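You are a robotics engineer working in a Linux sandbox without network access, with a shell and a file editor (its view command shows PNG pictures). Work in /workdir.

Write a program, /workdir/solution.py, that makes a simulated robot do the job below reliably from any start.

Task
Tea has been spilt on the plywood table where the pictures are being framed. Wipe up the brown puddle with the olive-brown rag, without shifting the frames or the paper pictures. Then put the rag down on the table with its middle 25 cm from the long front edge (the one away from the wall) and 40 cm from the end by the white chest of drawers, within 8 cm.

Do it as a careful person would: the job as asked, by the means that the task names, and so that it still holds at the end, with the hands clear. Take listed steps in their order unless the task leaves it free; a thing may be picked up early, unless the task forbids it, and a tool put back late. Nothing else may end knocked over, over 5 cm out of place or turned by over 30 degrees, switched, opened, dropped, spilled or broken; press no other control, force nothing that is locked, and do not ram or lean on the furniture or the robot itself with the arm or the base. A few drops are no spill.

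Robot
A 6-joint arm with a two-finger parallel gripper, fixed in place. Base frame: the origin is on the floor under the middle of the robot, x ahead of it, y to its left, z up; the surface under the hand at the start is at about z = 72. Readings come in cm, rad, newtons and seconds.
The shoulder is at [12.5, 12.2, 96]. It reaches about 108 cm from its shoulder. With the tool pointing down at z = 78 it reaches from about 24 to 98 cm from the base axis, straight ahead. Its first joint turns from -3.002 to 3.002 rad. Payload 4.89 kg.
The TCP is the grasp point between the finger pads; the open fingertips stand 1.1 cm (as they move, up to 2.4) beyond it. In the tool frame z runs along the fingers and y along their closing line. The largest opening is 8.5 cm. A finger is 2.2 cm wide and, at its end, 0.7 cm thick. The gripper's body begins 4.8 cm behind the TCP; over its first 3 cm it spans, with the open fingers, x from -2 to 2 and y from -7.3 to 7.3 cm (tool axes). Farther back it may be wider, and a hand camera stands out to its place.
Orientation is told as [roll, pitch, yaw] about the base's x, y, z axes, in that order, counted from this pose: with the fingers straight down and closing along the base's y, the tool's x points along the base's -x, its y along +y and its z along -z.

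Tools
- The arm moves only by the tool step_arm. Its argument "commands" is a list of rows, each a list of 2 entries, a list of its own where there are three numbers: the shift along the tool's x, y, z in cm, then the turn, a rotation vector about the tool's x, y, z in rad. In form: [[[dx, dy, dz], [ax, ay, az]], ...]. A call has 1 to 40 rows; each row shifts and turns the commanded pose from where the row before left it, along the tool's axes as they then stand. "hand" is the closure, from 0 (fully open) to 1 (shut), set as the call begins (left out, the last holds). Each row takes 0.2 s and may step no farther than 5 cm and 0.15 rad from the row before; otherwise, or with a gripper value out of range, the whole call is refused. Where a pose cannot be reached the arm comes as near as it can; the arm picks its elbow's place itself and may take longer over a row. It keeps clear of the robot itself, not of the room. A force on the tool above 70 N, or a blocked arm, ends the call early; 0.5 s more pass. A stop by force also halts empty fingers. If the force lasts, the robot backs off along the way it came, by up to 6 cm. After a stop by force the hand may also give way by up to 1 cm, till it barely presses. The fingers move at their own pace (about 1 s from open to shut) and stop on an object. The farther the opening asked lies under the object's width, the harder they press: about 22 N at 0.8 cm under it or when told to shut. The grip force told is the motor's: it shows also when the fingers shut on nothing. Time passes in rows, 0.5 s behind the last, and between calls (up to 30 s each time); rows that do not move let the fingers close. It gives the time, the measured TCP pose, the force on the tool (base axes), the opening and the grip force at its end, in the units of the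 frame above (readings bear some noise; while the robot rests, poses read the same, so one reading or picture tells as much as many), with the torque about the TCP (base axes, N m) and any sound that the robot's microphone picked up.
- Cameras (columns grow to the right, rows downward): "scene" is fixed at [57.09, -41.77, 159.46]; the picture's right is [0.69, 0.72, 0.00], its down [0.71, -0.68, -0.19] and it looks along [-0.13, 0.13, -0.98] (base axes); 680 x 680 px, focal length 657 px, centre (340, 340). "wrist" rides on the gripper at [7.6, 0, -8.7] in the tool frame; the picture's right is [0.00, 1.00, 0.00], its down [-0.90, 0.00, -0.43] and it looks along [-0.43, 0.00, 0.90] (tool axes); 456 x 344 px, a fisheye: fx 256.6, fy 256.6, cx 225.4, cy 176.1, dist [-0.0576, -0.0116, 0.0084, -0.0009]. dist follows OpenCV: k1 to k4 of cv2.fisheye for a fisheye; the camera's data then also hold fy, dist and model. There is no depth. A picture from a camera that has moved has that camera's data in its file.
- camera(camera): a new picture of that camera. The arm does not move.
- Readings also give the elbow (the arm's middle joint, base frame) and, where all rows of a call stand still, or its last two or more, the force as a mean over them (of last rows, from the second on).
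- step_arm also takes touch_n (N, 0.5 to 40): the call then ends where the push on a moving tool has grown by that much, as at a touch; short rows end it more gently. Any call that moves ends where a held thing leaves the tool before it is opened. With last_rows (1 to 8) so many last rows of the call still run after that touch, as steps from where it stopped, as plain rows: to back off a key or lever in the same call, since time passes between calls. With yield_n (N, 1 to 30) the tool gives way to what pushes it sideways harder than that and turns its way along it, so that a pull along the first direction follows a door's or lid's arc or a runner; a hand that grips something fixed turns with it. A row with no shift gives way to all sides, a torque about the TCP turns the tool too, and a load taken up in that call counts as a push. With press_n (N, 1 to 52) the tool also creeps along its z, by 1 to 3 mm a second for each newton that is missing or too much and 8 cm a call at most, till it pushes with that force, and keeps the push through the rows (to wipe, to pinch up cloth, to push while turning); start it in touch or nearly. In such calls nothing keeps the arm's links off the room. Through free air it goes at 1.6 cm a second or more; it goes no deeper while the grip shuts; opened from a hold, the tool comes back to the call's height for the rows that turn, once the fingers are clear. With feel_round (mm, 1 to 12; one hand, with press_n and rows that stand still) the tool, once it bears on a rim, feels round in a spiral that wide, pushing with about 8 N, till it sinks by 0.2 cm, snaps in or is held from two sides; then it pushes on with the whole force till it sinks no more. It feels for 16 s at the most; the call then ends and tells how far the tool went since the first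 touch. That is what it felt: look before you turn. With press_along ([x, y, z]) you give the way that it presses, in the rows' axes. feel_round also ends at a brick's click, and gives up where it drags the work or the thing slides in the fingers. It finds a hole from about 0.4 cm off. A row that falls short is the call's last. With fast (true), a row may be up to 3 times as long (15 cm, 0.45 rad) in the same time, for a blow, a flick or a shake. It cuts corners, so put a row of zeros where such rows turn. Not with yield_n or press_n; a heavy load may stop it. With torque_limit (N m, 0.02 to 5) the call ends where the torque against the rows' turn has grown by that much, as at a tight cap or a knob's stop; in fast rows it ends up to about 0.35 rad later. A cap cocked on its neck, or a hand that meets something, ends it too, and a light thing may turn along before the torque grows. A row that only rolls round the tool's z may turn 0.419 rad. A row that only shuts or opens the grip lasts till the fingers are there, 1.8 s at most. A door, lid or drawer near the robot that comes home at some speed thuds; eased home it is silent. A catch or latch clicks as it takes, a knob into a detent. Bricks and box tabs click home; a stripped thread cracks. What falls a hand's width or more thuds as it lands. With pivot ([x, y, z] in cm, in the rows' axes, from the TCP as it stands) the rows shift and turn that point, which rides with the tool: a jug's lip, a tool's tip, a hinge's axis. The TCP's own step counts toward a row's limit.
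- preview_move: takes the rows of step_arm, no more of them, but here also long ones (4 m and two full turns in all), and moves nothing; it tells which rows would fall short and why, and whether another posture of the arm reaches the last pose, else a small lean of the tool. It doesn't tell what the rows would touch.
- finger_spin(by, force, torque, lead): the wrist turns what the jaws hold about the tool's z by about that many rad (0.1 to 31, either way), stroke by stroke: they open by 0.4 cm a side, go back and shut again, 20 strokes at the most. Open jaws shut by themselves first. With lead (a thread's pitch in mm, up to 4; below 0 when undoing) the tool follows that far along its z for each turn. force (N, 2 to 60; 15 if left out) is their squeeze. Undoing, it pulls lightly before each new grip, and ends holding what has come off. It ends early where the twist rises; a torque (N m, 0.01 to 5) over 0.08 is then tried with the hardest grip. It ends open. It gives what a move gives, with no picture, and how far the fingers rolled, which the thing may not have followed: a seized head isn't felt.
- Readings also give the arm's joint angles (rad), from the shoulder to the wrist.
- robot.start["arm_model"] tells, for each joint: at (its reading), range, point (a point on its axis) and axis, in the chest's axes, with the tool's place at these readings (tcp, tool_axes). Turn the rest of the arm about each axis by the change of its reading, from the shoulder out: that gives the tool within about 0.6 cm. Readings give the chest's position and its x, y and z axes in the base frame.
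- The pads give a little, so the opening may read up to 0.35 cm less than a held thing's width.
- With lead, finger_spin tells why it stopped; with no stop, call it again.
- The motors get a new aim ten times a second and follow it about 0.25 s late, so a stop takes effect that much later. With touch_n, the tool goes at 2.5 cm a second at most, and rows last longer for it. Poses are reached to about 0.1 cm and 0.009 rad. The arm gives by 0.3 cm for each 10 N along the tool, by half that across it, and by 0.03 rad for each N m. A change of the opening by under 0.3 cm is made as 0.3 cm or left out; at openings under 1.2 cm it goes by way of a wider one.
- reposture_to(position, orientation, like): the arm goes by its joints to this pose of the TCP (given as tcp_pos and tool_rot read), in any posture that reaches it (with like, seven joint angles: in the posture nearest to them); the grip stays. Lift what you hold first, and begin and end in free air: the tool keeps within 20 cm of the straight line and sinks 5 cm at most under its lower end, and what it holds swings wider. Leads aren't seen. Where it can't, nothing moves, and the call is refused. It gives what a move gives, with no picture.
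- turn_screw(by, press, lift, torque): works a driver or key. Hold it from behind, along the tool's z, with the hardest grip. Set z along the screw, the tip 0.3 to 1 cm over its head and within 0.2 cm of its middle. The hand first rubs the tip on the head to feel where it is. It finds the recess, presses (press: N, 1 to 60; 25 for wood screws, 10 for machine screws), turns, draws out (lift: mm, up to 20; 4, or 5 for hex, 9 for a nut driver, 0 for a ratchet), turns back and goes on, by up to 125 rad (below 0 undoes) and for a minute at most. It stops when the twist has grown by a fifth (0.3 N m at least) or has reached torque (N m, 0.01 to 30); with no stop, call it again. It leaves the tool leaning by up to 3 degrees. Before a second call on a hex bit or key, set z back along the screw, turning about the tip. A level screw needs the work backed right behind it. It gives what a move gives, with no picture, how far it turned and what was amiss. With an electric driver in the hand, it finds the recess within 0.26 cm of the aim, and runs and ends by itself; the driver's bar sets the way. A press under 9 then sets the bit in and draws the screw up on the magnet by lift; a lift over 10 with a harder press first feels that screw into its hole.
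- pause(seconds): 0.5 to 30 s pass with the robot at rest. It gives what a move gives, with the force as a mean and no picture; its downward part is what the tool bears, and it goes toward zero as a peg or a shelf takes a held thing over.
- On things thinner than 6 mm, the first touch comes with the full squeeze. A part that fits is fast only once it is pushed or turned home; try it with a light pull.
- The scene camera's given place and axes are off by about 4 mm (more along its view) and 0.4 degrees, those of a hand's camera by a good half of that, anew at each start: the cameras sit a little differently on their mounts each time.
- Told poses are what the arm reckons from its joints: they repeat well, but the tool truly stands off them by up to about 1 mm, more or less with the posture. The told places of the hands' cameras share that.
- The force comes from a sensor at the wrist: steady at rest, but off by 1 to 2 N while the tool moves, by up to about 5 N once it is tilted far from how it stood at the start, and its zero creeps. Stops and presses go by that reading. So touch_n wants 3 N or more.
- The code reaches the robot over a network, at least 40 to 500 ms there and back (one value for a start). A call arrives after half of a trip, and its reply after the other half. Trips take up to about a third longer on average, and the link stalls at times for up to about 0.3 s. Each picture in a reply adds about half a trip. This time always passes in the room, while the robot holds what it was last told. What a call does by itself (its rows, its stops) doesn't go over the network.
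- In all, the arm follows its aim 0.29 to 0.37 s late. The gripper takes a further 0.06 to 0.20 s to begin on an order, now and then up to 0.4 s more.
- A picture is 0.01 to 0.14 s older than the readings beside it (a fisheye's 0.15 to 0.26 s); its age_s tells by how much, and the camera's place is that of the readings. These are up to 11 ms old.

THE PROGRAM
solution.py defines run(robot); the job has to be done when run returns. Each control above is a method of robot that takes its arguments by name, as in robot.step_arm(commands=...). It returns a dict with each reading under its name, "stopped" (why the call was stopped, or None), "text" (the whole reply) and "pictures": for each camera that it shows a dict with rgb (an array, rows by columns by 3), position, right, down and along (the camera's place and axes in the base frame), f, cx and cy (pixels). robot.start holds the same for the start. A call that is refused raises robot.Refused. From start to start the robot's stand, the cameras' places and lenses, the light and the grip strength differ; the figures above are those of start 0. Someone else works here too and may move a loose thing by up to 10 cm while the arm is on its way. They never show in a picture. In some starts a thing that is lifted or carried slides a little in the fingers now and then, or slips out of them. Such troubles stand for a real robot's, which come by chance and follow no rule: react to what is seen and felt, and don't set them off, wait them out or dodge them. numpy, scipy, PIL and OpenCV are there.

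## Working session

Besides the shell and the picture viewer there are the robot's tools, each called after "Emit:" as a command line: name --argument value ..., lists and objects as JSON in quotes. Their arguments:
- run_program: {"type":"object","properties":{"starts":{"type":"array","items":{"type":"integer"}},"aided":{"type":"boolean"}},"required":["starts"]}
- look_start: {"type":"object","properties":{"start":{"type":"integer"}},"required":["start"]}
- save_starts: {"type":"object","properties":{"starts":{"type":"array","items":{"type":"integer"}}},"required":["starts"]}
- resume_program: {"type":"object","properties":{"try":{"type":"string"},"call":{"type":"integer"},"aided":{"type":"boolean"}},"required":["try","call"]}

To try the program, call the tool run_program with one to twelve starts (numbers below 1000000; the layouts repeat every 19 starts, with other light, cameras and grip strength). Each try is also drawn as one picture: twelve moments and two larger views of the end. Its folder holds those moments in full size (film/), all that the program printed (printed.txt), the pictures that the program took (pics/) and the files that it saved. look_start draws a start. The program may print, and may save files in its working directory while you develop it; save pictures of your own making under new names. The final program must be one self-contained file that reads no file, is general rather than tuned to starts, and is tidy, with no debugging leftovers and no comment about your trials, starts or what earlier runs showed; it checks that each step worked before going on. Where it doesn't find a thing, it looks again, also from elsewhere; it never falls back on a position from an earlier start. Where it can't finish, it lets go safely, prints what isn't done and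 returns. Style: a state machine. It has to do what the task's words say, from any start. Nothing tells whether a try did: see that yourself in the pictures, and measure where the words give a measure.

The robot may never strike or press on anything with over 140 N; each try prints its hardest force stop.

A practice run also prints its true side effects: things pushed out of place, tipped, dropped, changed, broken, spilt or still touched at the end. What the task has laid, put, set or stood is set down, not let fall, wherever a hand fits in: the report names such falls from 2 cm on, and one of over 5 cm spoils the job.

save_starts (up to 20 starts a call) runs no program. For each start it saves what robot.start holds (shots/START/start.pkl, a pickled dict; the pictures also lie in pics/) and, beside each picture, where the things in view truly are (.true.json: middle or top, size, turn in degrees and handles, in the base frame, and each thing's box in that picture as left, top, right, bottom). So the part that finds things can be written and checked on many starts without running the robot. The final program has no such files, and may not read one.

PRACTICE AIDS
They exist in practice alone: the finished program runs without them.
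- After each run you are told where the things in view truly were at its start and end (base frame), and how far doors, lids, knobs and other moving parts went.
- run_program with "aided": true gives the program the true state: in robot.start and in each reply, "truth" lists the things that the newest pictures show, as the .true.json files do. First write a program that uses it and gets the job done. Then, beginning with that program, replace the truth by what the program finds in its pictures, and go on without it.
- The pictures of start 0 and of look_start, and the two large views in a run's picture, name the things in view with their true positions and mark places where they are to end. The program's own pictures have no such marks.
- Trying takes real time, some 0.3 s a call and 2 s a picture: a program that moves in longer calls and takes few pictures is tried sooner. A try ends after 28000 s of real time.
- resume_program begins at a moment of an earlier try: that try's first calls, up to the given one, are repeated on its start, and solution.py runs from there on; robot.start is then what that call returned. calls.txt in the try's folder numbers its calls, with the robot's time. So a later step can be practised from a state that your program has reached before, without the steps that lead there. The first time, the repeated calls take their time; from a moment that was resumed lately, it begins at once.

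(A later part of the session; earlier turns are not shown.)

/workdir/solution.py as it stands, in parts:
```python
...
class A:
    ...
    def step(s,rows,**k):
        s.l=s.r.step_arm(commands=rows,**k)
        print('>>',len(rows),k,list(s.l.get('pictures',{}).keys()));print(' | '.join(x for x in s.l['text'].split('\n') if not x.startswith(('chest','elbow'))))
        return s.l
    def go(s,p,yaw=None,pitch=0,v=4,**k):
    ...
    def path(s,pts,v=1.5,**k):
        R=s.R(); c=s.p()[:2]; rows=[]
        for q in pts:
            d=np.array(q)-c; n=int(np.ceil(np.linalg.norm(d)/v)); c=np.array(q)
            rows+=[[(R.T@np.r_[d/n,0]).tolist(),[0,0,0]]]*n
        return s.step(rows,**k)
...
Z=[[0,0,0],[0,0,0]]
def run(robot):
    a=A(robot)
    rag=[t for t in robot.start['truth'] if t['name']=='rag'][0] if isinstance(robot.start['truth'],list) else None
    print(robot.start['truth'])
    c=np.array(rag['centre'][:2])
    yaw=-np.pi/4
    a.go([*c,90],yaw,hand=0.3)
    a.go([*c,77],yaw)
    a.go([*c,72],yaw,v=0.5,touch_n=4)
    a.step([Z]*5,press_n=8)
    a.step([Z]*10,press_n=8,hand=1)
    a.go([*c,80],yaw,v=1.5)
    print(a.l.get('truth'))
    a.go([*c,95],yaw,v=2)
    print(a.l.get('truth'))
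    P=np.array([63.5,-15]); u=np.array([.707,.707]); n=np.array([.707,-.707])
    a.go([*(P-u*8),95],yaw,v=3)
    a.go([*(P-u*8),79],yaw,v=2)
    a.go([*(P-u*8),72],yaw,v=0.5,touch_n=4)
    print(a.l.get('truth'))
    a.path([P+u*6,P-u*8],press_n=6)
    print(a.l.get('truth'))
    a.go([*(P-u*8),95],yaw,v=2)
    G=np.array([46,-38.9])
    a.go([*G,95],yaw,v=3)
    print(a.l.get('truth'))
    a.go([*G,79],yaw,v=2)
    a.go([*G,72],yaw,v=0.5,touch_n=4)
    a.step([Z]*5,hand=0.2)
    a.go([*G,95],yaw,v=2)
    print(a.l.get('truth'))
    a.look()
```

```bash
cd /workdir; cat > w/lib.py <<'EOF'
import numpy as np, cv2, json, pickle
def load(path):
    d=json.load(open(path[:-4]+'.json'))
    for k in ('position','right','down','along'): d[k]=np.array(d[k])
    d['rgb']=cv2.imread(path)[:,:,::-1].copy(); return d
def start(i): return pickle.load(open(f'/workdir/shots/{i}/start.pkl','rb'))
def truth(i): return {t['name']:t for t in json.load(open(f'/workdir/shots/{i}/pics/000_scene.true.json'))['things']}
def project(pic,P):
    d=P-pic['position']; x,y,z=d@pic['right'],d@pic['down'],d@pic['along']
    if pic.get('model')=='fisheye':
        r=np.hypot(x,y)+1e-9; t=np.arctan2(r,z); k=pic['dist']
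        s=t*(1+k[0]*t**2+k[1]*t**4+k[2]*t**6+k[3]*t**8)/r
        return pic['cx']+pic['f']*x*s,pic['cy']+pic['fy']*y*s
    return pic['cx']+pic['f']*x/z,pic['cy']+pic['f']*y/z
U=np.array([1,1,0])/2**.5; N=np.array([1,-1,0])/2**.5
def tview(pic,top,a=(-5,110),b=(-5,83),res=.2):
    o=np.array(top)-71*U-39*N
    A,B=np.meshgrid(np.arange(*a,res),np.arange(*b,res))
    u,v=project(pic,o+A[...,None]*U+B[...,None]*N)
    return cv2.remap(pic['rgb'],u.astype('f4'),v.astype('f4'),cv2.INTER_LINEAR)
EOF
python3 -c "
import sys; sys.path.insert(0,'w')
from lib import *
top=[79.2,-26.9,72]
a=start(0)['pictures']['scene']; b=load('runs/002_start0/pics/025_scene.png'); c=load('runs/002_start0/pics/026_wrist.png')
im=np.hstack([tview(p,top,(50,85),(0,35),.08) for p in (a,b,c)])
cv2.imwrite('w/a.png',im[:,:,::-1])
for i in range(19):
    p=start(i)['pictures']; print(i,[ (k,v) for k,v in p['wrist'].items() if k in('f','cx','cy','dist')],p['wrist']['rgb'].shape,list(p['scene'].keys())==list(a.keys()),p['scene']['rgb'].shape, np.round(p['wrist']['position']-start(i)['tcp_pos'],1))
"
```

```text
0 [('f', 256.6), ('cx', 225.4), ('cy', 176.1), ('dist', array([-0.0576, -0.0116,  0.0084, -0.0009]))] (344, 456, 3) True (680, 680, 3) [-7.5 -0.1  8.6]
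1 [('f', 256.6), ('cx', 225.4), ('cy', 176.1), ('dist', array([-0.0576, -0.0116,  0.0084, -0.0009]))] (344, 456, 3) True (680, 680, 3) [-7.5 -0.1  8.6]
2 [('f', 256.6), ('cx', 225.4), ('cy', 176.1), ('dist', array([-0.0576, -0.0116,  0.0084, -0.0009]))] (344, 456, 3) True (680, 680, 3) [-7.5 -0.1  8.6]
3 [('f', 256.6), ('cx', 225.4), ('cy', 176.1), ('dist', array([-0.0576, -0.0116,  0.0084, -0.0009]))] (344, 456, 3) True (680, 680, 3) [-7.5 -0.2  8.6]
4 [('f', 256.6), ('cx', 225.4), ('cy', 176.1), ('dist', array([-0.0576, -0.0116,  0.0084, -0.0009]))] (344, 456, 3) True (680, 680, 3) [-7.5 -0.1  8.6]
5 [('f', 256.6), ('cx', 225.4), ('cy', 176.1), ('dist', array([-0.0576, -0.0116,  0.0084, -0.0009]))] (344, 456, 3) True (680, 680, 3) [-7.5 -0.2  8.6]
6 [('f', 256.6), ('cx', 225.4), ('cy', 176.1), ('dist', array([-0.0576, -0.0116,  0.0084, -0.0009]))] (344, 456, 3) True (680, 680, 3) [-7.5 -0.1  8.6]
7 [('f', 256.6), ('cx', 225.4), ('cy', 176.1), ('dist', array([-0.0576, -0.0116,  0.0084, -0.0009]))] (344, 456, 3) True (680, 680, 3) [-7.5 -0.1  8.6]
8 [('f', 256.6), ('cx', 225.4), ('cy', 176.1), ('dist', array([-0.0576, -0.0116,  0.0084, -0.0009]))] (344, 456, 3) True (680, 680, 3) [-7.5 -0.1  8.6]
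9 [('f', 256.6), ('cx', 225.4), ('cy', 176.1), ('dist', array([-0.0576, -0.0116,  0.0084, -0.0009]))] (344, 456, 3) True (680, 680, 3) [-7.5 -0.2  8.6]
10 [('f', 256.6), ('cx', 225.4), ('cy', 176.1), ('dist', array([-0.0576, -0.0116,  0.0084, -0.0009]))] (344, 456, 3) True (680, 680, 3) [-7.5 -0.1  8.6]
11 [('f', 256.6), ('cx', 225.4), ('cy', 176.1), ('dist', array([-0.0576, -0.0116,  0.0084, -0.0009]))] (344, 456, 3) True (680, 680, 3) [-7.5 -0.1  8.6]
12 [('f', 256.6), ('cx', 225.4), ('cy', 176.1), ('dist', array([-0.0576, -0.0116,  0.0084, -0.0009]))] (344, 456, 3) True (680, 680, 3) [-7.5 -0.1  8.6]
13 [('f', 256.6), ('cx', 225.4), ('cy', 176.1), ('dist', array([-0.0576, -0.0116,  0.0084, -0.0009]))] (344, 456, 3) True (680, 680, 3) [-7.5 -0.1  8.6]
14 [('f', 256.6), ('cx', 225.4), ('cy', 176.1), ('dist', array([-0.0576, -0.0116,  0.0084, -0.0009]))] (344, 456, 3) True (680, 680, 3) [-7.5 -0.1  8.6]
15 [('f', 256.6), ('cx', 225.4), ('cy', 176.1), ('dist', array([-0.0576, -0.0116,  0.0084, -0.0009]))] (344, 456, 3) True (680, 680, 3) [-7.5 -0.1  8.6]
16 [('f', 256.6), ('cx', 225.4), ('cy', 176.1), ('dist', array([-0.0576, -0.0116,  0.0084, -0.0009]))] (344, 456, 3) True (680, 680, 3) [-7.5 -0.1  8.6]
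17 [('f', 256.6), ('cx', 225.4), ('cy', 176.1), ('dist', array([-0.0576, -0.0116,  0.0084, -0.0009]))] (344, 456, 3) True (680, 680, 3) [-7.5 -0.1  8.6]
18 [('f', 256.6), ('cx', 225.4), ('cy', 176.1), ('dist', array([-0.0576, -0.0116,  0.0084, -0.0009]))] (344, 456, 3) True (680, 680, 3) [-7.5 -0.1  8.6]
```

View /workdir/w/a.png

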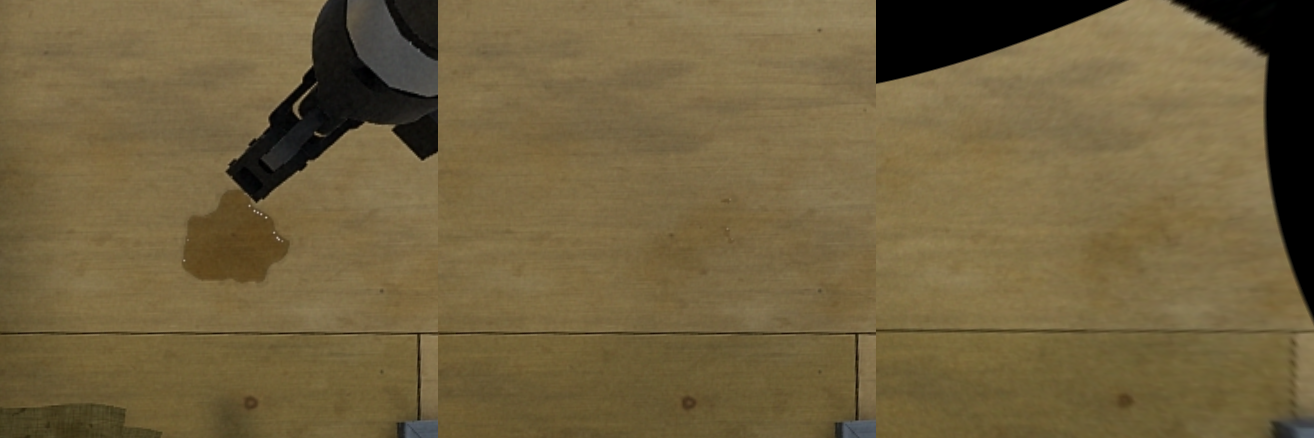

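```bash
cd /workdir; python3 - <<'EOF'
s=open('solution.py').read()
s=s[:s.index('def run')]
s=s.replace("('chest','elbow')","('chest','elbow','joint','moment','tool_rot')")
s+='''def run(robot):
    a=A(robot)
    T={t['name']:t for t in robot.start['truth']}
    c=np.array(T['rag']['centre'][:2])
    u=np.array([.7071,.7071]); n=np.array([.7071,-.7071])
    o=np.array(T['plywood table']['top'][:2])-72*u-40*n
    W=lambda x,y:o+x*u+y*n
    yaw=-np.pi/4
    def look(sc=False):
        robot.pause(seconds=.5); robot.camera(camera='wrist')
        if sc: robot.camera(camera='scene')
    a.go([*W(70,25),105],yaw,hand=1); look(1)
    a.go([*W(105,20),108],yaw,hand=0); look()
    a.go([*W(70,25),105],yaw); look()
    a.go([*W(20,25),105],yaw); look(1)
    P=W(69.8,20.3)
    a.go([*P,84],yaw); look()
    a.go([*c,92],yaw); look()
    a.go([*c,77],yaw,hand=0.2); look()
    a.go([*c,72],yaw,v=0.5,touch_n=4)
    a.step([Z]*3,press_n=8)
    a.step([Z]*6,press_n=8,hand=1); look()
    a.go([*c,86],yaw,v=1.5); look(1)
    a.go([*P,86],yaw,v=2); look()
    a.go([*P,78],yaw,v=2)
    a.go([*P,72],yaw,v=0.5,touch_n=4)
    a.path([P+u*6,P+u*6+3*n,P-u*6+3*n,P-u*6-3*n,P+u*6-3*n,P],press_n=8)
    a.path([P+n*6,P+n*6+3*u,P-n*6+3*u,P-n*6-3*u,P+n*6-3*u,P],press_n=8)
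    a.go([*P,86],yaw,v=2); look()
    a.go([*(P-15*u),86],yaw,v=2); look(1)
    G=W(40,25)
    a.go([*G,86],yaw,v=2); look(1)
    a.go([*G,78],yaw,v=2)
    a.go([*G,72],yaw,v=0.5,touch_n=4)
    a.step([Z]*5,hand=0.2)
    a.go([*G,95],yaw,v=2,hand=0)
    look(1)
    a.go([*P,84],yaw); look(1)
'''
open('solution.py','w').write(s)
EOF
```

```text
(no output)
```

Emit:
run_program --starts '[0]' --aided true

```text
start 0: the program ran to its end; ended at 94 s after 61 calls; force stops 0; side effects: none; picture: runs/003_start0/film.png
truly, at the start (base frame, cm): rag middle [69.6, -42.8, 72.2], its own corners [[70.5, -29.0, 72.1], [67.1, -29.8, 72.3], [81.7, -45.7, 72.4], [82.9, -46.1, 72.1]], 50% lying open; plywood table top [79.2, -26.9, 72.0], turned -135.0 degrees
truly, at the end (base frame, cm): rag middle [49.4, -34.2, 72.8], its own corners [[47.5, -16.5, 72.1], [43.3, -31.4, 72.2], [53.0, -38.0, 72.7], [64.7, -30.9, 72.1]], 56% lying open; plywood table top [79.2, -26.9, 72.0], turned -135.0 degrees; large picture frame middle [102.9, -10.9, 72.7], turned 48.0 degrees; grey frame glass middle [102.9, -10.9, 72.7], turned 48.0 degrees; spotted backing board middle [102.9, -10.9, 72.4], turned 48.0 degrees
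truly, parts that move: spray bottle trigger turns from 0 (shut) to 20 (open) degrees: -0 at the start, -0 to -0 on the way, -0 at the end
-0.8, 0.9, 8.4] | mean force: [-0.24, 0.64, 5.74] | grip_width: 6.95 | gripper_force: 2.2
>> 6 {'press_n': 8, 'hand': 1} []
clock: 38.9 | tcp_pos: [69.63, -42.85, 74.62] | wrist_force: [-0.8, -1.5, 8.3] | mean force: [-0.74, -1.37, 8.3] | grip_width: 0.72 | gripper_force: 19.8
>> 8 {} []
clock: 42.6 | tcp_pos: [69.64, -42.75, 85.61] | wrist_force: [-0.2, 0.4, -0.1] | grip_width: 0.68 | gripper_force: 19.0
>> 15 {} []
clock: 47.8 | tcp_pos: [63.6, -14.62, 86.04] | wrist_force: [-0.1, 0.0, 0.1] | grip_width: 0.68 | gripper_force: 19.3
>> 5 {} []
clock: 50.8 | tcp_pos: [63.7, -14.53, 77.98] | wrist_force: [0.1, 0.1, 0.6] | grip_width: 0.68 | gripper_force: 19.0
>> 12 {'touch_n': 4} []
clock: 53.1 | tcp_pos: [63.75, -14.56, 75.08] | wrist_force: [0.3, -0.3, 2.0] | grip_width: 0.68 | gripper_force: 19.2 | stopped in row 8: the force on the tool changed by as much as was asked; the commanded pose now lies on the row's line, as far along as the tool got
>> 31 {'press_n': 8} []
clock: 60.1 | tcp_pos: [63.82, -14.29, 74.72] | wrist_force: [1.3, 4.0, 8.3] | grip_width: 0.68 | gripper_force: 19.3
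>> 32 {'press_n': 8} []
clock: 67.3 | tcp_pos: [63.68, -14.9, 74.69] | wrist_force: [1.4, -4.0, 9.3] | grip_width: 0.68 | gripper_force: 19.3
>> 6 {} []
clock: 69.5 | tcp_pos: [63.62, -14.41, 85.65] | wrist_force: [-0.1, 0.0, -0.7] | grip_width: 0.68 | gripper_force: 19.0
>> 8 {} []
clock: 73.2 | tcp_pos: [53.11, -25.09, 86.02] | wrist_force: [0.7, 0.2, 0.1] | grip_width: 0.68 | gripper_force: 19.4
>> 8 {} []
clock: 77.1 | tcp_pos: [45.94, -38.92, 85.9] | wrist_force: [0.3, 0.8, -0.2] | grip_width: 0.68 | gripper_force: 19.1
>> 4 {} []
clock: 80.1 | tcp_pos: [46.06, -38.88, 78.04] | wrist_force: [0.0, 0.1, 0.6] | grip_width: 0.68 | gripper_force: 18.9
>> 13 {'touch_n': 4} []
clock: 82.7 | tcp_pos: [46.02, -38.94, 74.69] | wrist_force: [-0.4, 0.0, 1.8] | grip_width: 0.68 | gripper_force: 18.8 | stopped in row 10: the force on the tool changed by as much as was asked; the commanded pose now lies on the row's line, as far along as the tool got
>> 5 {'hand': 0.2} []
clock: 85.3 | tcp_pos: [45.99, -38.95, 74.63] | wrist_force: [-0.2, 0.1, 0.4] | mean force: [-0.24, 0.21, 0.65] | grip_width: 6.8 | gripper_force: 0.0
>> 11 {'hand': 0} []
clock: 88.2 | tcp_pos: [46.04, -38.88, 95.03] | wrist_force: [0.1, 0.2, -0.3] | grip_width: 8.53 | gripper_force: 0.0
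>> 9 {} []
clock: 92.5 | tcp_pos: [63.69, -14.48, 83.99] | wrist_force: [-0.2, -0.2, 0.2] | grip_width: 8.53 | gripper_force: 0.1
```

```bash
cd /workdir; d=$(ls -d runs/* | tail -1); ls $d/pics/*.png; grep clock $d/printed.txt | cut -c1-170 | head -17; cat > w/mont.py <<'EOF'
import sys,cv2,numpy as np,os
def mont(ims,cols,out,names=None,size=None):
    ims=[cv2.resize(i,size,interpolation=cv2.INTER_AREA) if size else i.copy() for i in ims]
    if names:
        for i,n in zip(ims,names): cv2.putText(i,str(n),(4,14),0,.45,(0,0,255),1)
    while len(ims)%cols: ims.append(np.zeros_like(ims[0]))
    cv2.imwrite(out,np.vstack([np.hstack(ims[k:k+cols]) for k in range(0,len(ims),cols)]))
if __name__=='__main__':
    f=sys.argv[4:]
    mont([cv2.imread(x) for x in f],int(sys.argv[1]),'/workdir/w/a.png',[x.split('/')[-3][:16]+' '+os.path.basename(x)[:6] for x in f],(int(sys.argv[2]),int(sys.argv[3])))
EOF
python3 w/mont.py 4 380 286 $d/pics/*wrist.png
```

```text
runs/003_start0/pics/000_scene.png
runs/003_start0/pics/000_wrist.png
runs/003_start0/pics/003_wrist.png
runs/003_start0/pics/004_scene.png
runs/003_start0/pics/007_wrist.png
runs/003_start0/pics/011_wrist.png
runs/003_start0/pics/015_wrist.png
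runs/003_start0/pics/016_scene.png
runs/003_start0/pics/020_wrist.png
runs/003_start0/pics/023_wrist.png
runs/003_start0/pics/027_wrist.png
runs/003_start0/pics/033_wrist.png
runs/003_start0/pics/037_wrist.png
runs/003_start0/pics/038_scene.png
runs/003_start0/pics/041_wrist.png
runs/003_start0/pics/051_wrist.png
runs/003_start0/pics/055_wrist.png
runs/003_start0/pics/056_scene.png
runs/003_start0/pics/059_wrist.png
runs/003_start0/pics/060_scene.png
runs/003_start0/pics/067_wrist.png
runs/003_start0/pics/068_scene.png
runs/003_start0/pics/071_wrist.png
runs/003_start0/pics/072_scene.png
clock: 2.0 | tcp_pos: [67.16, -17.71, 104.94] | wrist_force: [-0.4, 0.0, -0.3] | grip_width: 0.0 | gripper_force: 16.7
clock: 6.9 | tcp_pos: [88.44, 10.4, 108.23] | wrist_force: [-0.4, -0.2, 0.3] | grip_width: 8.53 | gripper_force: 0.1
clock: 11.7 | tcp_pos: [67.14, -17.56, 104.9] | wrist_force: [0.1, -0.1, 0.0] | grip_width: 8.53 | gripper_force: 0.1
clock: 16.5 | tcp_pos: [31.63, -52.86, 105.18] | wrist_force: [-0.4, 0.3, 0.0] | grip_width: 8.53 | gripper_force: 0.1
clock: 22.4 | tcp_pos: [63.55, -14.53, 83.93] | wrist_force: [-0.4, -0.2, 0.1] | grip_width: 8.53 | gripper_force: 0.1
clock: 27.1 | tcp_pos: [69.74, -42.69, 92.0] | wrist_force: [-0.3, 0.5, -0.1] | grip_width: 8.53 | gripper_force: 0.1
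clock: 30.0 | tcp_pos: [69.59, -42.77, 77.01] | wrist_force: [0.0, 0.0, 0.4] | grip_width: 6.84 | gripper_force: 0.1
clock: 33.7 | tcp_pos: [69.65, -42.81, 73.91] | wrist_force: [0.0, 0.6, 2.0] | grip_width: 6.84 | gripper_force: 0.2 | stopped in row 9: the force on the tool changed by 
clock: 35.1 | tcp_pos: [69.66, -42.84, 73.82] | wrist_force: [-0.8, 0.9, 8.4] | mean force: [-0.24, 0.64, 5.74] | grip_width: 6.95 | gripper_force: 2.2
clock: 38.9 | tcp_pos: [69.63, -42.85, 74.62] | wrist_force: [-0.8, -1.5, 8.3] | mean force: [-0.74, -1.37, 8.3] | grip_width: 0.72 | gripper_force: 19.8
clock: 42.6 | tcp_pos: [69.64, -42.75, 85.61] | wrist_force: [-0.2, 0.4, -0.1] | grip_width: 0.68 | gripper_force: 19.0
clock: 47.8 | tcp_pos: [63.6, -14.62, 86.04] | wrist_force: [-0.1, 0.0, 0.1] | grip_width: 0.68 | gripper_force: 19.3
clock: 50.8 | tcp_pos: [63.7, -14.53, 77.98] | wrist_force: [0.1, 0.1, 0.6] | grip_width: 0.68 | gripper_force: 19.0
clock: 53.1 | tcp_pos: [63.75, -14.56, 75.08] | wrist_force: [0.3, -0.3, 2.0] | grip_width: 0.68 | gripper_force: 19.2 | stopped in row 8: the force on the tool changed b
clock: 60.1 | tcp_pos: [63.82, -14.29, 74.72] | wrist_force: [1.3, 4.0, 8.3] | grip_width: 0.68 | gripper_force: 19.3
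clock: 67.3 | tcp_pos: [63.68, -14.9, 74.69] | wrist_force: [1.4, -4.0, 9.3] | grip_width: 0.68 | gripper_force: 19.3
clock: 69.5 | tcp_pos: [63.62, -14.41, 85.65] | wrist_force: [-0.1, 0.0, -0.7] | grip_width: 0.68 | gripper_force: 19.0
```

View /workdir/w/a.png

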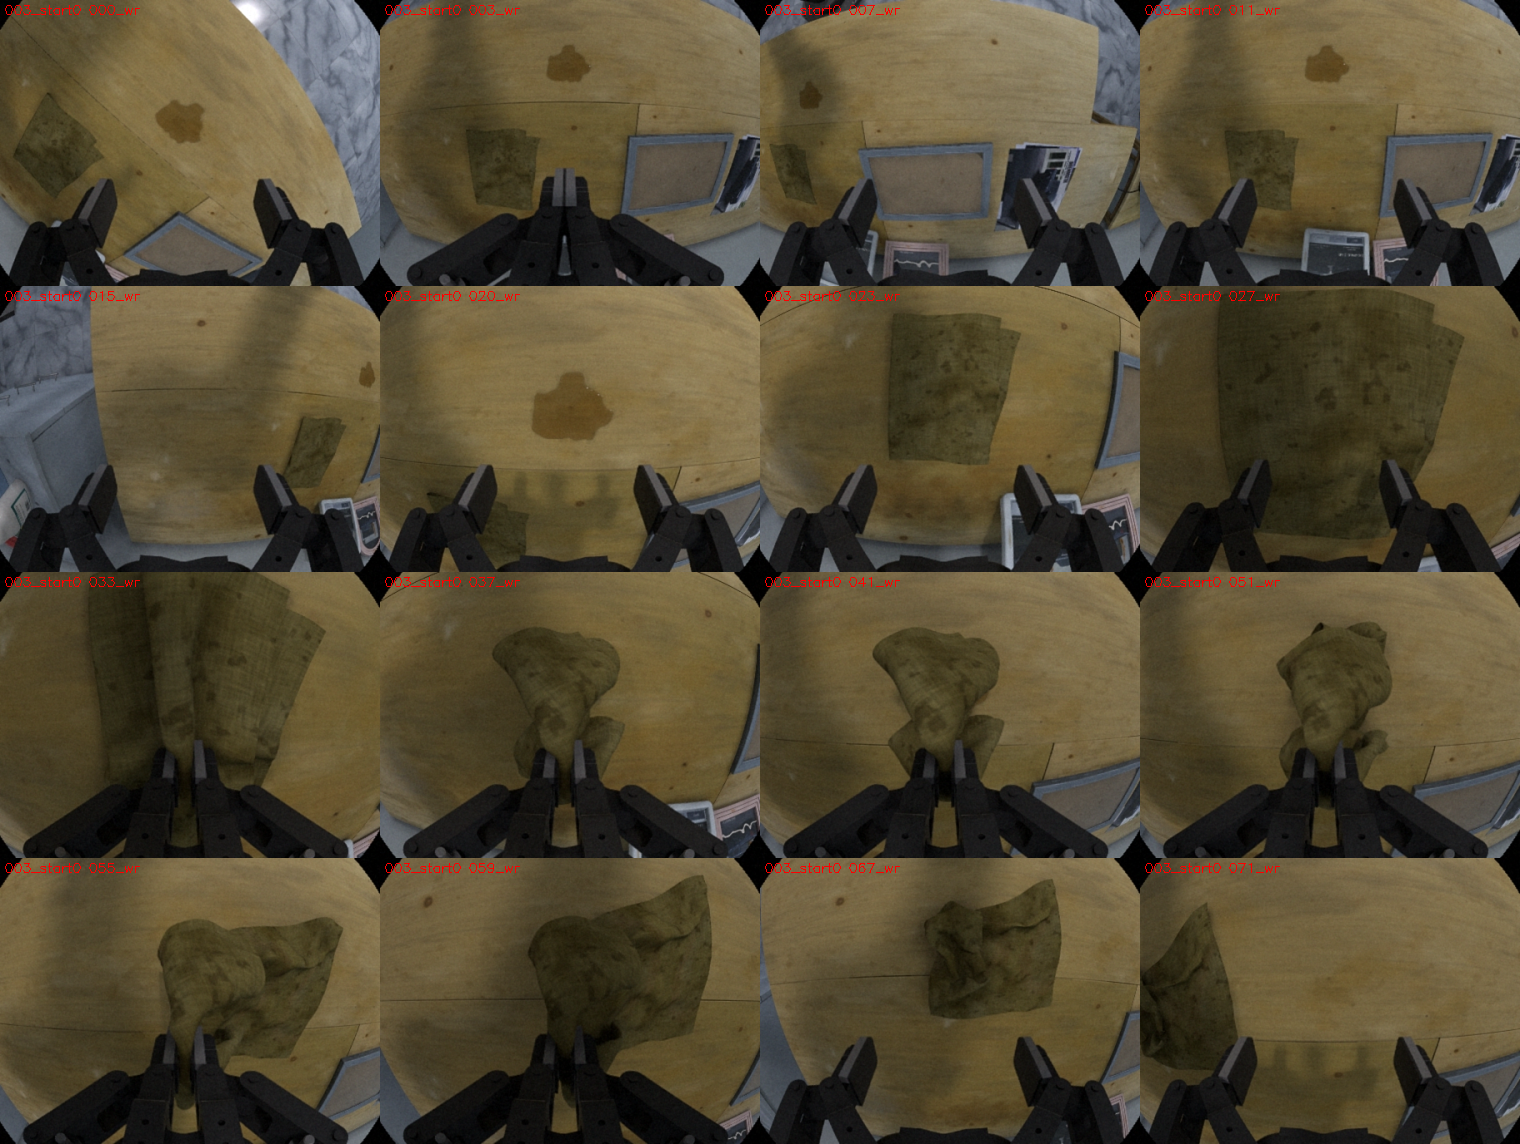

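```bash
cd /workdir; python3 -c "
import sys; sys.path.insert(0,'w')
from lib import *
top=[79.2,-26.9,72]
r='runs/003_start0/pics/'
ps=[load(r+'016_scene.png'),load('runs/002_start0/pics/025_scene.png'),load(r+'068_scene.png'),load(r+'020_wrist.png'),load(r+'071_wrist.png')]
rows=[[],[]]
for p in ps:
    t=tview(p,top,(58,80),(8,28),.08).astype('f4')
    m=np.median(t.reshape(-1,3),0)
    rows[0].append(np.clip(128+(t/m-1)*500,0,255))
    L=np.log(cv2.GaussianBlur(t,(0,0),2)/m); c=L[...,0]-L[...,2]
    rows[1].append(np.repeat(np.clip(100+c*500,0,255)[...,None],3,2)); print(c.max(),L[140,135])
cv2.imwrite('w/a.png',np.vstack([np.hstack(x) for x in rows])[:,:,::-1].astype('u1'))
"
```

```text
0.5656991 [-0.32712787 -0.45931837 -0.7490931 ]
0.19558191 [-0.09448253 -0.12975618 -0.22671688]
0.18617031 [-0.08770813 -0.11988258 -0.20934966]
0.5547918 [-0.33944115 -0.46200624 -0.8455477 ]
0.22902195 [-0.06869914 -0.09357562 -0.23349595]
```

View /workdir/w/a.png

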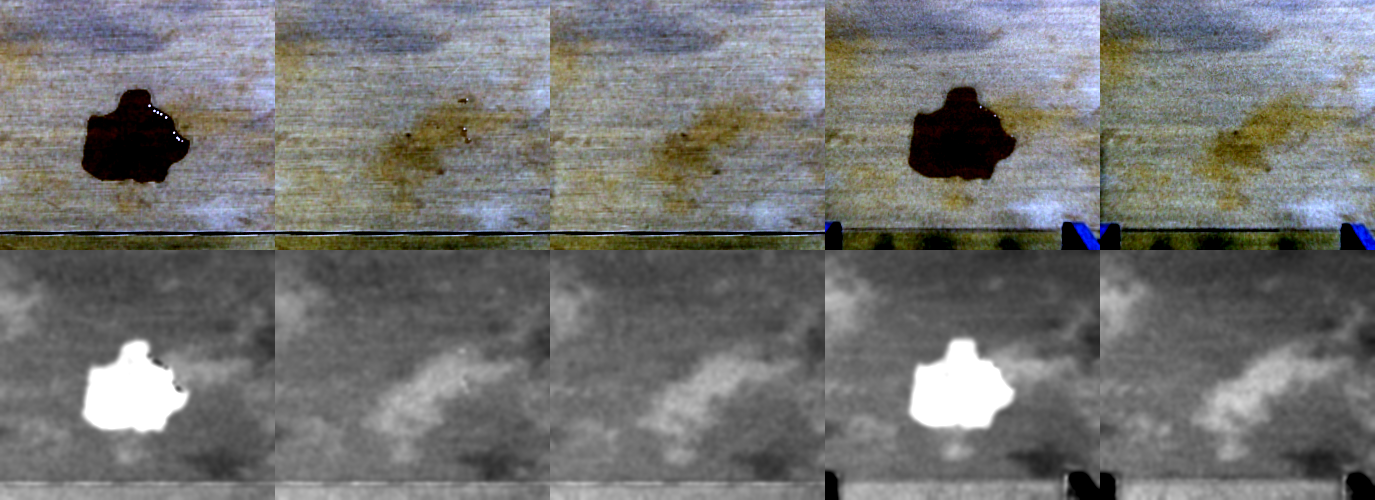

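```bash
cd /workdir; python3 -c "
import sys; sys.path.insert(0,'w')
from lib import *
r='runs/003_start0/pics/'
ps=[(start(i)['pictures'][c],truth(i)['plywood table']['top']) for i,c in [(1,'scene'),(10,'scene'),(1,'wrist'),(14,'wrist')]]+[(load(r+'067_wrist.png'),[79.2,-26.9,72])]
rows=[[],[],[],[]]
for p,top in ps:
    t=tview(p,top,(20,90),(5,70),.25).astype('f4')
    L=np.log(cv2.GaussianBlur(t,(0,0),1)+1); L-=np.median(L[t.sum(2)>60],0)
    g=lambda c,k:np.repeat(np.clip(128+c*k,0,255)[...,None],3,2)
    rows[0].append(g(L[...,0],150)); rows[1].append(g(L[...,0]-L[...,1],900)); rows[2].append(g(L[...,1]-L[...,2],400))
    gy,gx=np.gradient(L[...,0]); rows[3].append(g(np.hypot(gx,gy)-.064,2000))
cv2.imwrite('w/a.png',np.vstack([np.hstack(x) for x in rows])[:,:,::-1].astype('u1'))
"
```

```text
(no output)
```

View /workdir/w/a.png

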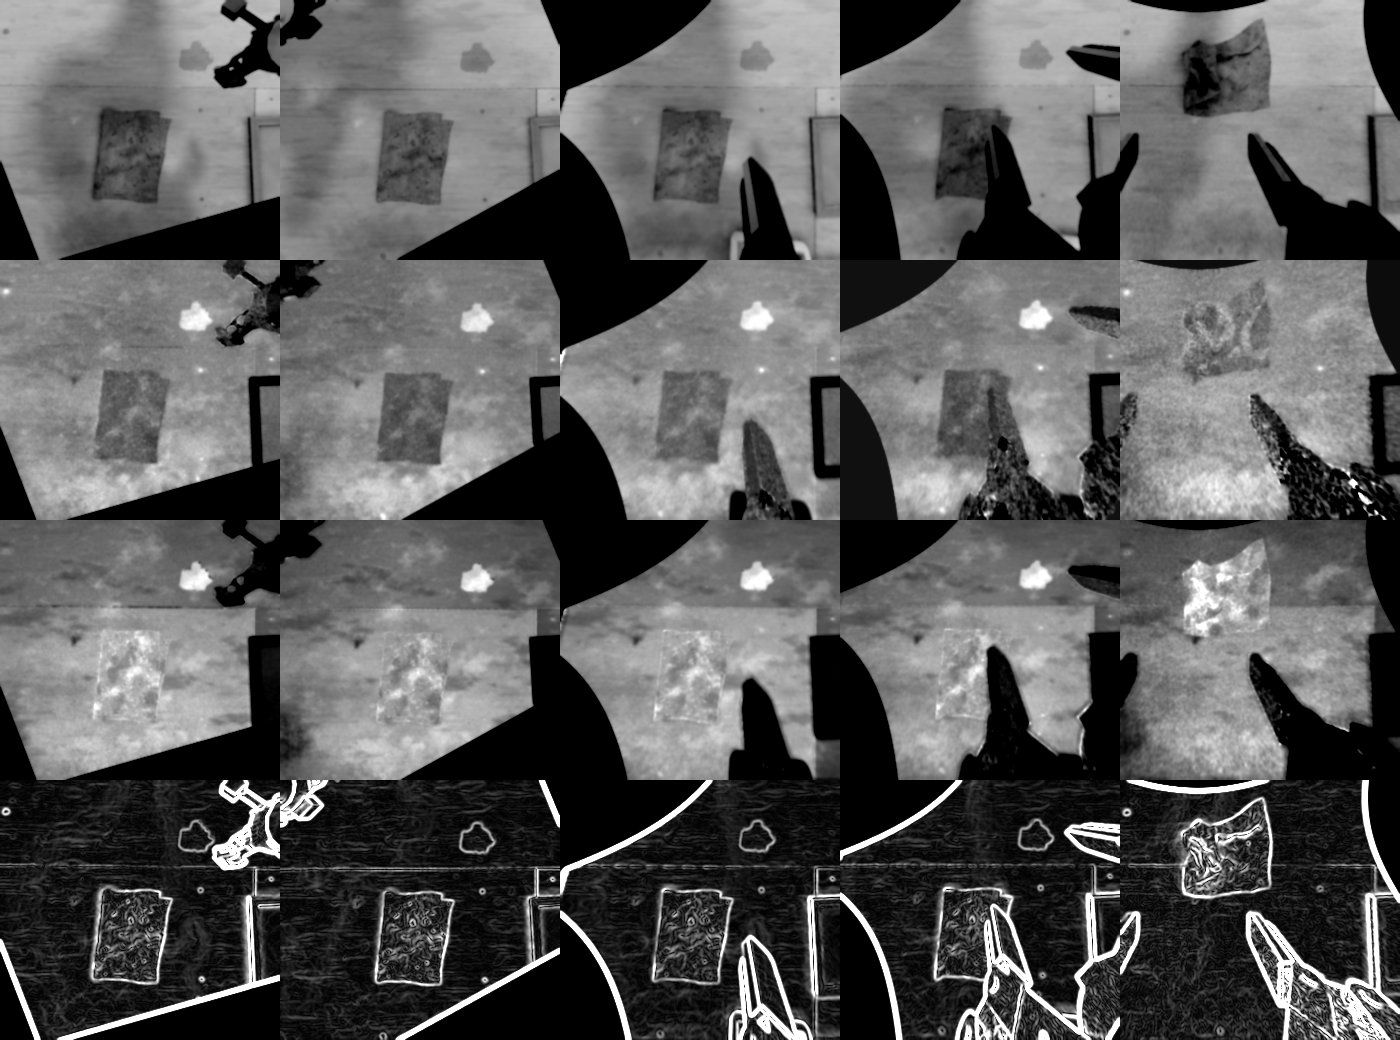

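```bash
cd /workdir; python3 - <<'EOF'
s=open('solution.py').read()
s=s[:s.index('def run')]
i=s.index("        print('>>'"); j=s.index('\n',i)
s=s[:i]+s[j+1:]
open('w/exp_head.py','w').write(s)
s+='''def run(robot):
    a=A(robot)
    k=int(np.argmin(abs(np.array([55.95,36.16,50.05,34.4,42.55,55.29])-a.p()[0])))
    op,pr,dy,wf=[(0,8,0,5),(0,16,0,5),(0,8,np.pi/2,5),(0.3,8,0,5),(0,4,0,5),(0.3,16,np.pi/2,5)][k]
    T={t['name']:t for t in robot.start['truth']}
    c=np.array(T['rag']['centre'][:2])
    u=np.array([.7071,.7071]); n=np.array([.7071,-.7071])
    o=np.array(T['plywood table']['top'][:2])-72*u-40*n
    W=lambda x,y:o+x*u+y*n
    yaw=-np.pi/4+dy
    print(op,pr,dy,wf)
    def look(tag,sc=False):
        r=robot.camera(camera='wrist')
        t=[t for t in r['truth'] if t['name']=='rag']
        if t: print(tag,a.l['grip_width'],a.l['gripper_force'],a.p()[2],np.round(t[0]['centre']-a.p(),1),t[0]['lies_open'],a.l['stopped'])
        if sc: robot.camera(camera='scene')
    P=W(69.8,20.3)
    a.go([*c,92],yaw,hand=op); look('hover')
    c=np.array([t for t in a.l['truth'] if t['name']=='rag'][0]['centre'][:2])
    a.go([*c,77],yaw)
    a.go([*c,72],yaw,v=0.5,touch_n=4)
    a.step([Z]*5,press_n=pr)
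    a.step([Z]*6,press_n=pr,hand=1)
    a.go([*c,86],yaw,v=1.5); look('lift')
    a.go([*P,86],yaw,v=2)
    a.go([*P,78],yaw,v=2)
    a.go([*P,72],yaw,v=0.5,touch_n=4)
    a.path([P+u*6,P+u*6+3*n,P-u*6+3*n,P-u*6-3*n,P+u*6-3*n,P],press_n=wf)
    a.path([P+n*6,P+n*6+3*u,P-n*6+3*u,P-n*6-3*u,P+n*6-3*u,P],press_n=wf); look('wiped')
    a.go([*P,86],yaw,v=2)
    a.go([*(P-20*u),86],yaw,v=2); look('aside',1)
    G=W(40,25)
    a.go([*G,86],yaw,v=2); look('goal')
    a.go([*G,78],yaw,v=2)
    a.go([*G,72],yaw,v=0.5,touch_n=4)
    a.step([Z]*5,hand=0.2)
    a.go([*G,95],yaw,v=2,hand=0)
    look('end',1)
'''
open('solution.py','w').write(s)
EOF
```

```text
(no output)
```

Emit:
run_program --starts '[1,2,3,4,5,6]' --aided true

```text
start 1: the program ran to its end; ended at 54 s after 26 calls; force stops 0; side effects: none; picture: runs/004_start1/film.png
truly, at the start (base frame, cm): rag middle [62.6, -49.9, 72.2], its own corners [[63.5, -36.1, 72.1], [60.0, -36.9, 72.3], [74.6, -52.8, 72.4], [75.8, -53.1, 72.1]], 50% lying open; plywood table top [72.1, -33.9, 72.0], turned -135.0 degrees
truly, at the end (base frame, cm): rag middle [39.2, -45.9, 73.5], its own corners [[38.7, -40.4, 72.0], [43.7, -39.2, 72.3], [47.7, -52.4, 72.3], [46.2, -50.1, 72.1]], 24% lying open; plywood table top [72.1, -33.9, 72.0], turned -135.0 degrees
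0 8 0 5
hover 8.52 0.1 91.94 [  0.   -0.  -19.7] 0.5 None
lift 0.32 34.4 85.56 [ 0.4  0.1 -4.2] 0.16 None
wiped 0.32 33.8 74.77 [ 0.  -0.4 -1.6] 0.22 None
aside 0.32 34.0 86.1 [ 0.4 -0.1 -4. ] 0.17 None
goal 0.32 33.8 86.01 [ 0.4 -0.2 -4. ] 0.17 None
end 8.52 0.0 95.07 [  0.4  -0.  -21.6] 0.24 None

start 2: the program ran to its end; ended at 55 s after 26 calls; force stops 0; side effects: none; picture: runs/004_start2/film.png
truly, at the start (base frame, cm): rag middle [69.6, -49.9, 72.2], its own corners [[70.5, -36.1, 72.1], [67.1, -36.9, 72.3], [81.7, -52.8, 72.4], [82.9, -53.1, 72.1]], 50% lying open; plywood table top [79.2, -33.9, 72.0], turned -135.0 degrees
truly, at the end (base frame, cm): rag middle [47.1, -46.1, 73.6], its own corners [[46.9, -42.4, 72.2], [49.8, -40.4, 72.1], [55.8, -50.5, 72.1], [50.4, -52.3, 72.0]], 22% lying open; plywood table top [79.2, -33.9, 72.0], turned -135.0 degrees
0 16 0 5
hover 8.53 0.0 92.09 [ -0.   -0.  -19.9] 0.5 None
lift 0.36 14.4 85.18 [ 0.8 -0.1 -4.2] 0.17 None
wiped 0.36 14.3 74.73 [ 0.5 -0.7 -1.5] 0.22 None
aside 0.36 14.1 86.03 [ 0.8 -0.4 -3.9] 0.17 None
goal 0.36 14.4 85.97 [ 0.8 -0.4 -3.9] 0.17 None
end 8.53 0.2 94.98 [  1.2  -0.1 -21.4] 0.22 None

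start 3: the program ran to its end; ended at 63 s after 26 calls; force stops 0; side effects: none; picture: runs/004_start3/film.png
truly, at the start (base frame, cm): rag middle [66.1, -46.3, 72.2], its own corners [[67.0, -32.6, 72.1], [63.6, -33.3, 72.3], [78.2, -49.2, 72.4], [79.4, -49.6, 72.1]], 50% lying open; plywood table top [75.7, -30.4, 72.0], turned -135.0 degrees
truly, at the end (base frame, cm): rag middle [42.3, -42.3, 73.2], its own corners [[47.2, -32.2, 72.3], [41.6, -35.6, 72.1], [47.8, -39.2, 72.2], [49.1, -39.1, 72.9]], 25% lying open; plywood table top [75.7, -30.4, 72.0], turned -135.0 degrees
truly, parts that move: white frame strut turns from 0 (shut) to 38 (open) degrees: 38.4 at the start, 38.4 to 38.4 on the way, 38.4 at the end
0 8 1.5707963267948966 5
hover 8.51 0.0 91.93 [  0.   -0.1 -19.7] 0.5 None
lift 0.44 37.4 85.56 [-0.1  0.1 -4.4] 0.12 None
wiped 0.44 37.5 74.6 [ 0.5 -0.5 -1.5] 0.24 None
aside 0.44 37.5 85.97 [ 0.   0.2 -4.4] 0.12 None
goal 0.44 37.5 86.04 [ 0.1  0.1 -4.4] 0.12 None
end 8.51 0.1 95.0 [ -0.1   0.2 -21.8] 0.25 None

start 4: the program ran to its end; ended at 67 s after 26 calls; force stops 0; side effects: none; picture: runs/004_start4/film.png
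truly, at the start (base frame, cm): rag middle [69.6, -42.8, 72.2], its own corners [[70.5, -29.0, 72.1], [67.1, -29.8, 72.3], [81.7, -45.7, 72.4], [82.9, -46.1, 72.1]], 50% lying open; plywood table top [79.2, -26.9, 72.0], turned -135.0 degrees
truly, at the end (base frame, cm): rag middle [46.2, -38.7, 73.3], its own corners [[40.4, -35.8, 72.0], [50.1, -30.1, 72.5], [54.6, -44.9, 72.1], [51.5, -41.8, 72.3]], 23% lying open; plywood table top [79.2, -26.9, 72.0], turned -135.0 degrees
0.3 8 0 5
hover 5.92 0.1 91.94 [  0.1   0.  -19.7] 0.5 None
lift 0.35 9.3 85.57 [ 0.2  0.  -5.7] 0.15 None
wiped 0.32 8.5 74.88 [-0.3 -0.9 -1.8] 0.23 None
aside 0.35 9.1 85.94 [ 0.  -0.  -5.4] 0.16 None
goal 0.35 8.5 85.87 [ 0.1 -0.1 -5.5] 0.16 None
end 8.5 0.0 94.97 [  0.3   0.2 -21.7] 0.23 None

start 5: the program ran to its end; ended at 54 s after 26 calls; force stops 0; side effects: none; picture: runs/004_start5/film.png
truly, at the start (base frame, cm): rag middle [62.6, -49.9, 72.2], its own corners [[63.5, -36.1, 72.1], [60.0, -36.9, 72.3], [74.6, -52.8, 72.4], [75.8, -53.1, 72.1]], 50% lying open; plywood table top [72.1, -33.9, 72.0], turned -135.0 degrees
truly, at the end (base frame, cm): rag middle [39.4, -46.0, 73.6], its own corners [[38.9, -41.7, 72.0], [44.5, -38.9, 72.4], [47.2, -52.7, 72.7], [41.1, -50.1, 72.1]], 24% lying open; plywood table top [72.1, -33.9, 72.0], turned -135.0 degrees
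0 4 0 5
hover 8.51 0.0 92.02 [  0.   -0.  -19.8] 0.5 None
lift 0.33 14.2 85.79 [ 0.3  0.  -4. ] 0.17 None
wiped 0.33 14.8 74.63 [ 0.4 -0.6 -1.5] 0.26 None
aside 0.33 14.1 85.92 [ 0.3 -0.3 -4.1] 0.16 None
goal 0.33 14.5 86.01 [ 0.2 -0.3 -4.1] 0.16 None
end 8.51 0.0 95.0 [  0.6  -0.1 -21.4] 0.24 None

start 6: the program ran to its end; ended at 58 s after 26 calls; force stops 0; side effects: none; picture: runs/004_start6/film.png
truly, at the start (base frame, cm): rag middle [69.6, -49.9, 72.2], its own corners [[70.5, -36.1, 72.1], [67.1, -36.9, 72.3], [81.7, -52.8, 72.4], [82.9, -53.1, 72.1]], 50% lying open; plywood table top [79.2, -33.9, 72.0], turned -135.0 degrees
truly, at the end (base frame, cm): rag middle [47.3, -47.8, 72.9], its own corners [[54.6, -39.5, 72.1], [51.1, -42.2, 72.1], [52.2, -43.2, 72.1], [50.4, -42.8, 72.1]], 18% lying open; plywood table top [79.2, -33.9, 72.0], turned -135.0 degrees
truly, parts that move: white frame strut turns from 0 (shut) to 38 (open) degrees: 38.4 at the start, 38.4 to 38.4 on the way, 38.4 at the end
0.3 16 1.5707963267948966 5
hover 5.92 0.2 91.95 [  0.    0.  -19.8] 0.5 None
lift 0.36 7.2 85.14 [ 0.1 -0.1 -5.5] 0.1 None
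wiped 0.36 7.1 74.78 [ 1.3 -1.9 -1.8] 0.24 None
aside 0.36 7.2 86.04 [ 0.  -0.4 -5.5] 0.08 None
goal 0.36 7.6 85.94 [-0.  -0.3 -5.4] 0.08 None
end 8.48 0.0 95.0 [  1.2  -1.9 -22.1] 0.18 None
```

Emit:
save_starts --starts '[19,20,21,22,23,24,25,26,27,28,29,30,31,32,33,34,35,36,37,38]'

```text
shots/19: start.pkl, pics/000_scene.true.json, pics/000_wrist.true.json
shots/20: start.pkl, pics/000_scene.true.json, pics/000_wrist.true.json
shots/21: start.pkl, pics/000_scene.true.json, pics/000_wrist.true.json
shots/22: start.pkl, pics/000_scene.true.json, pics/000_wrist.true.json
shots/23: start.pkl, pics/000_scene.true.json, pics/000_wrist.true.json
shots/24: start.pkl, pics/000_scene.true.json, pics/000_wrist.true.json
shots/25: start.pkl, pics/000_scene.true.json, pics/000_wrist.true.json
shots/26: start.pkl, pics/000_scene.true.json, pics/000_wrist.true.json
shots/27: start.pkl, pics/000_scene.true.json, pics/000_wrist.true.json
shots/28: start.pkl, pics/000_scene.true.json, pics/000_wrist.true.json
shots/29: start.pkl, pics/000_scene.true.json, pics/000_wrist.true.json
shots/30: start.pkl, pics/000_scene.true.json, pics/000_wrist.true.json
shots/31: start.pkl, pics/000_scene.true.json, pics/000_wrist.true.json
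shots/32: start.pkl, pics/000_scene.true.json, pics/000_wrist.true.json
shots/33: start.pkl, pics/000_scene.true.json, pics/000_wrist.true.json
shots/34: start.pkl, pics/000_scene.true.json, pics/000_wrist.true.json
shots/35: start.pkl, pics/000_scene.true.json, pics/000_wrist.true.json
shots/36: start.pkl, pics/000_scene.true.json, pics/000_wrist.true.json
shots/37: start.pkl, pics/000_scene.true.json, pics/000_wrist.true.json
shots/38: start.pkl, pics/000_scene.true.json, pics/000_wrist.true.json
```

Emit:
save_starts --starts '[39,40,41,42,43,44,45,46,47,48,49,50,51,52,53,54,55,56,57,58]'

```text
shots/39: start.pkl, pics/000_scene.true.json, pics/000_wrist.true.json
shots/40: start.pkl, pics/000_scene.true.json, pics/000_wrist.true.json
shots/41: start.pkl, pics/000_scene.true.json, pics/000_wrist.true.json
shots/42: start.pkl, pics/000_scene.true.json, pics/000_wrist.true.json
shots/43: start.pkl, pics/000_scene.true.json, pics/000_wrist.true.json
shots/44: start.pkl, pics/000_scene.true.json, pics/000_wrist.true.json
shots/45: start.pkl, pics/000_scene.true.json, pics/000_wrist.true.json
shots/46: start.pkl, pics/000_scene.true.json, pics/000_wrist.true.json
shots/47: start.pkl, pics/000_scene.true.json, pics/000_wrist.true.json
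shots/48: start.pkl, pics/000_scene.true.json, pics/000_wrist.true.json
shots/49: start.pkl, pics/000_scene.true.json, pics/000_wrist.true.json
shots/50: start.pkl, pics/000_scene.true.json, pics/000_wrist.true.json
shots/51: start.pkl, pics/000_scene.true.json, pics/000_wrist.true.json
shots/52: start.pkl, pics/000_scene.true.json, pics/000_wrist.true.json
shots/53: start.pkl, pics/000_scene.true.json, pics/000_wrist.true.json
shots/54: start.pkl, pics/000_scene.true.json, pics/000_wrist.true.json
shots/55: start.pkl, pics/000_scene.true.json, pics/000_wrist.true.json
shots/56: start.pkl, pics/000_scene.true.json, pics/000_wrist.true.json
shots/57: start.pkl, pics/000_scene.true.json, pics/000_wrist.true.json
shots/58: start.pkl, pics/000_scene.true.json, pics/000_wrist.true.json
```

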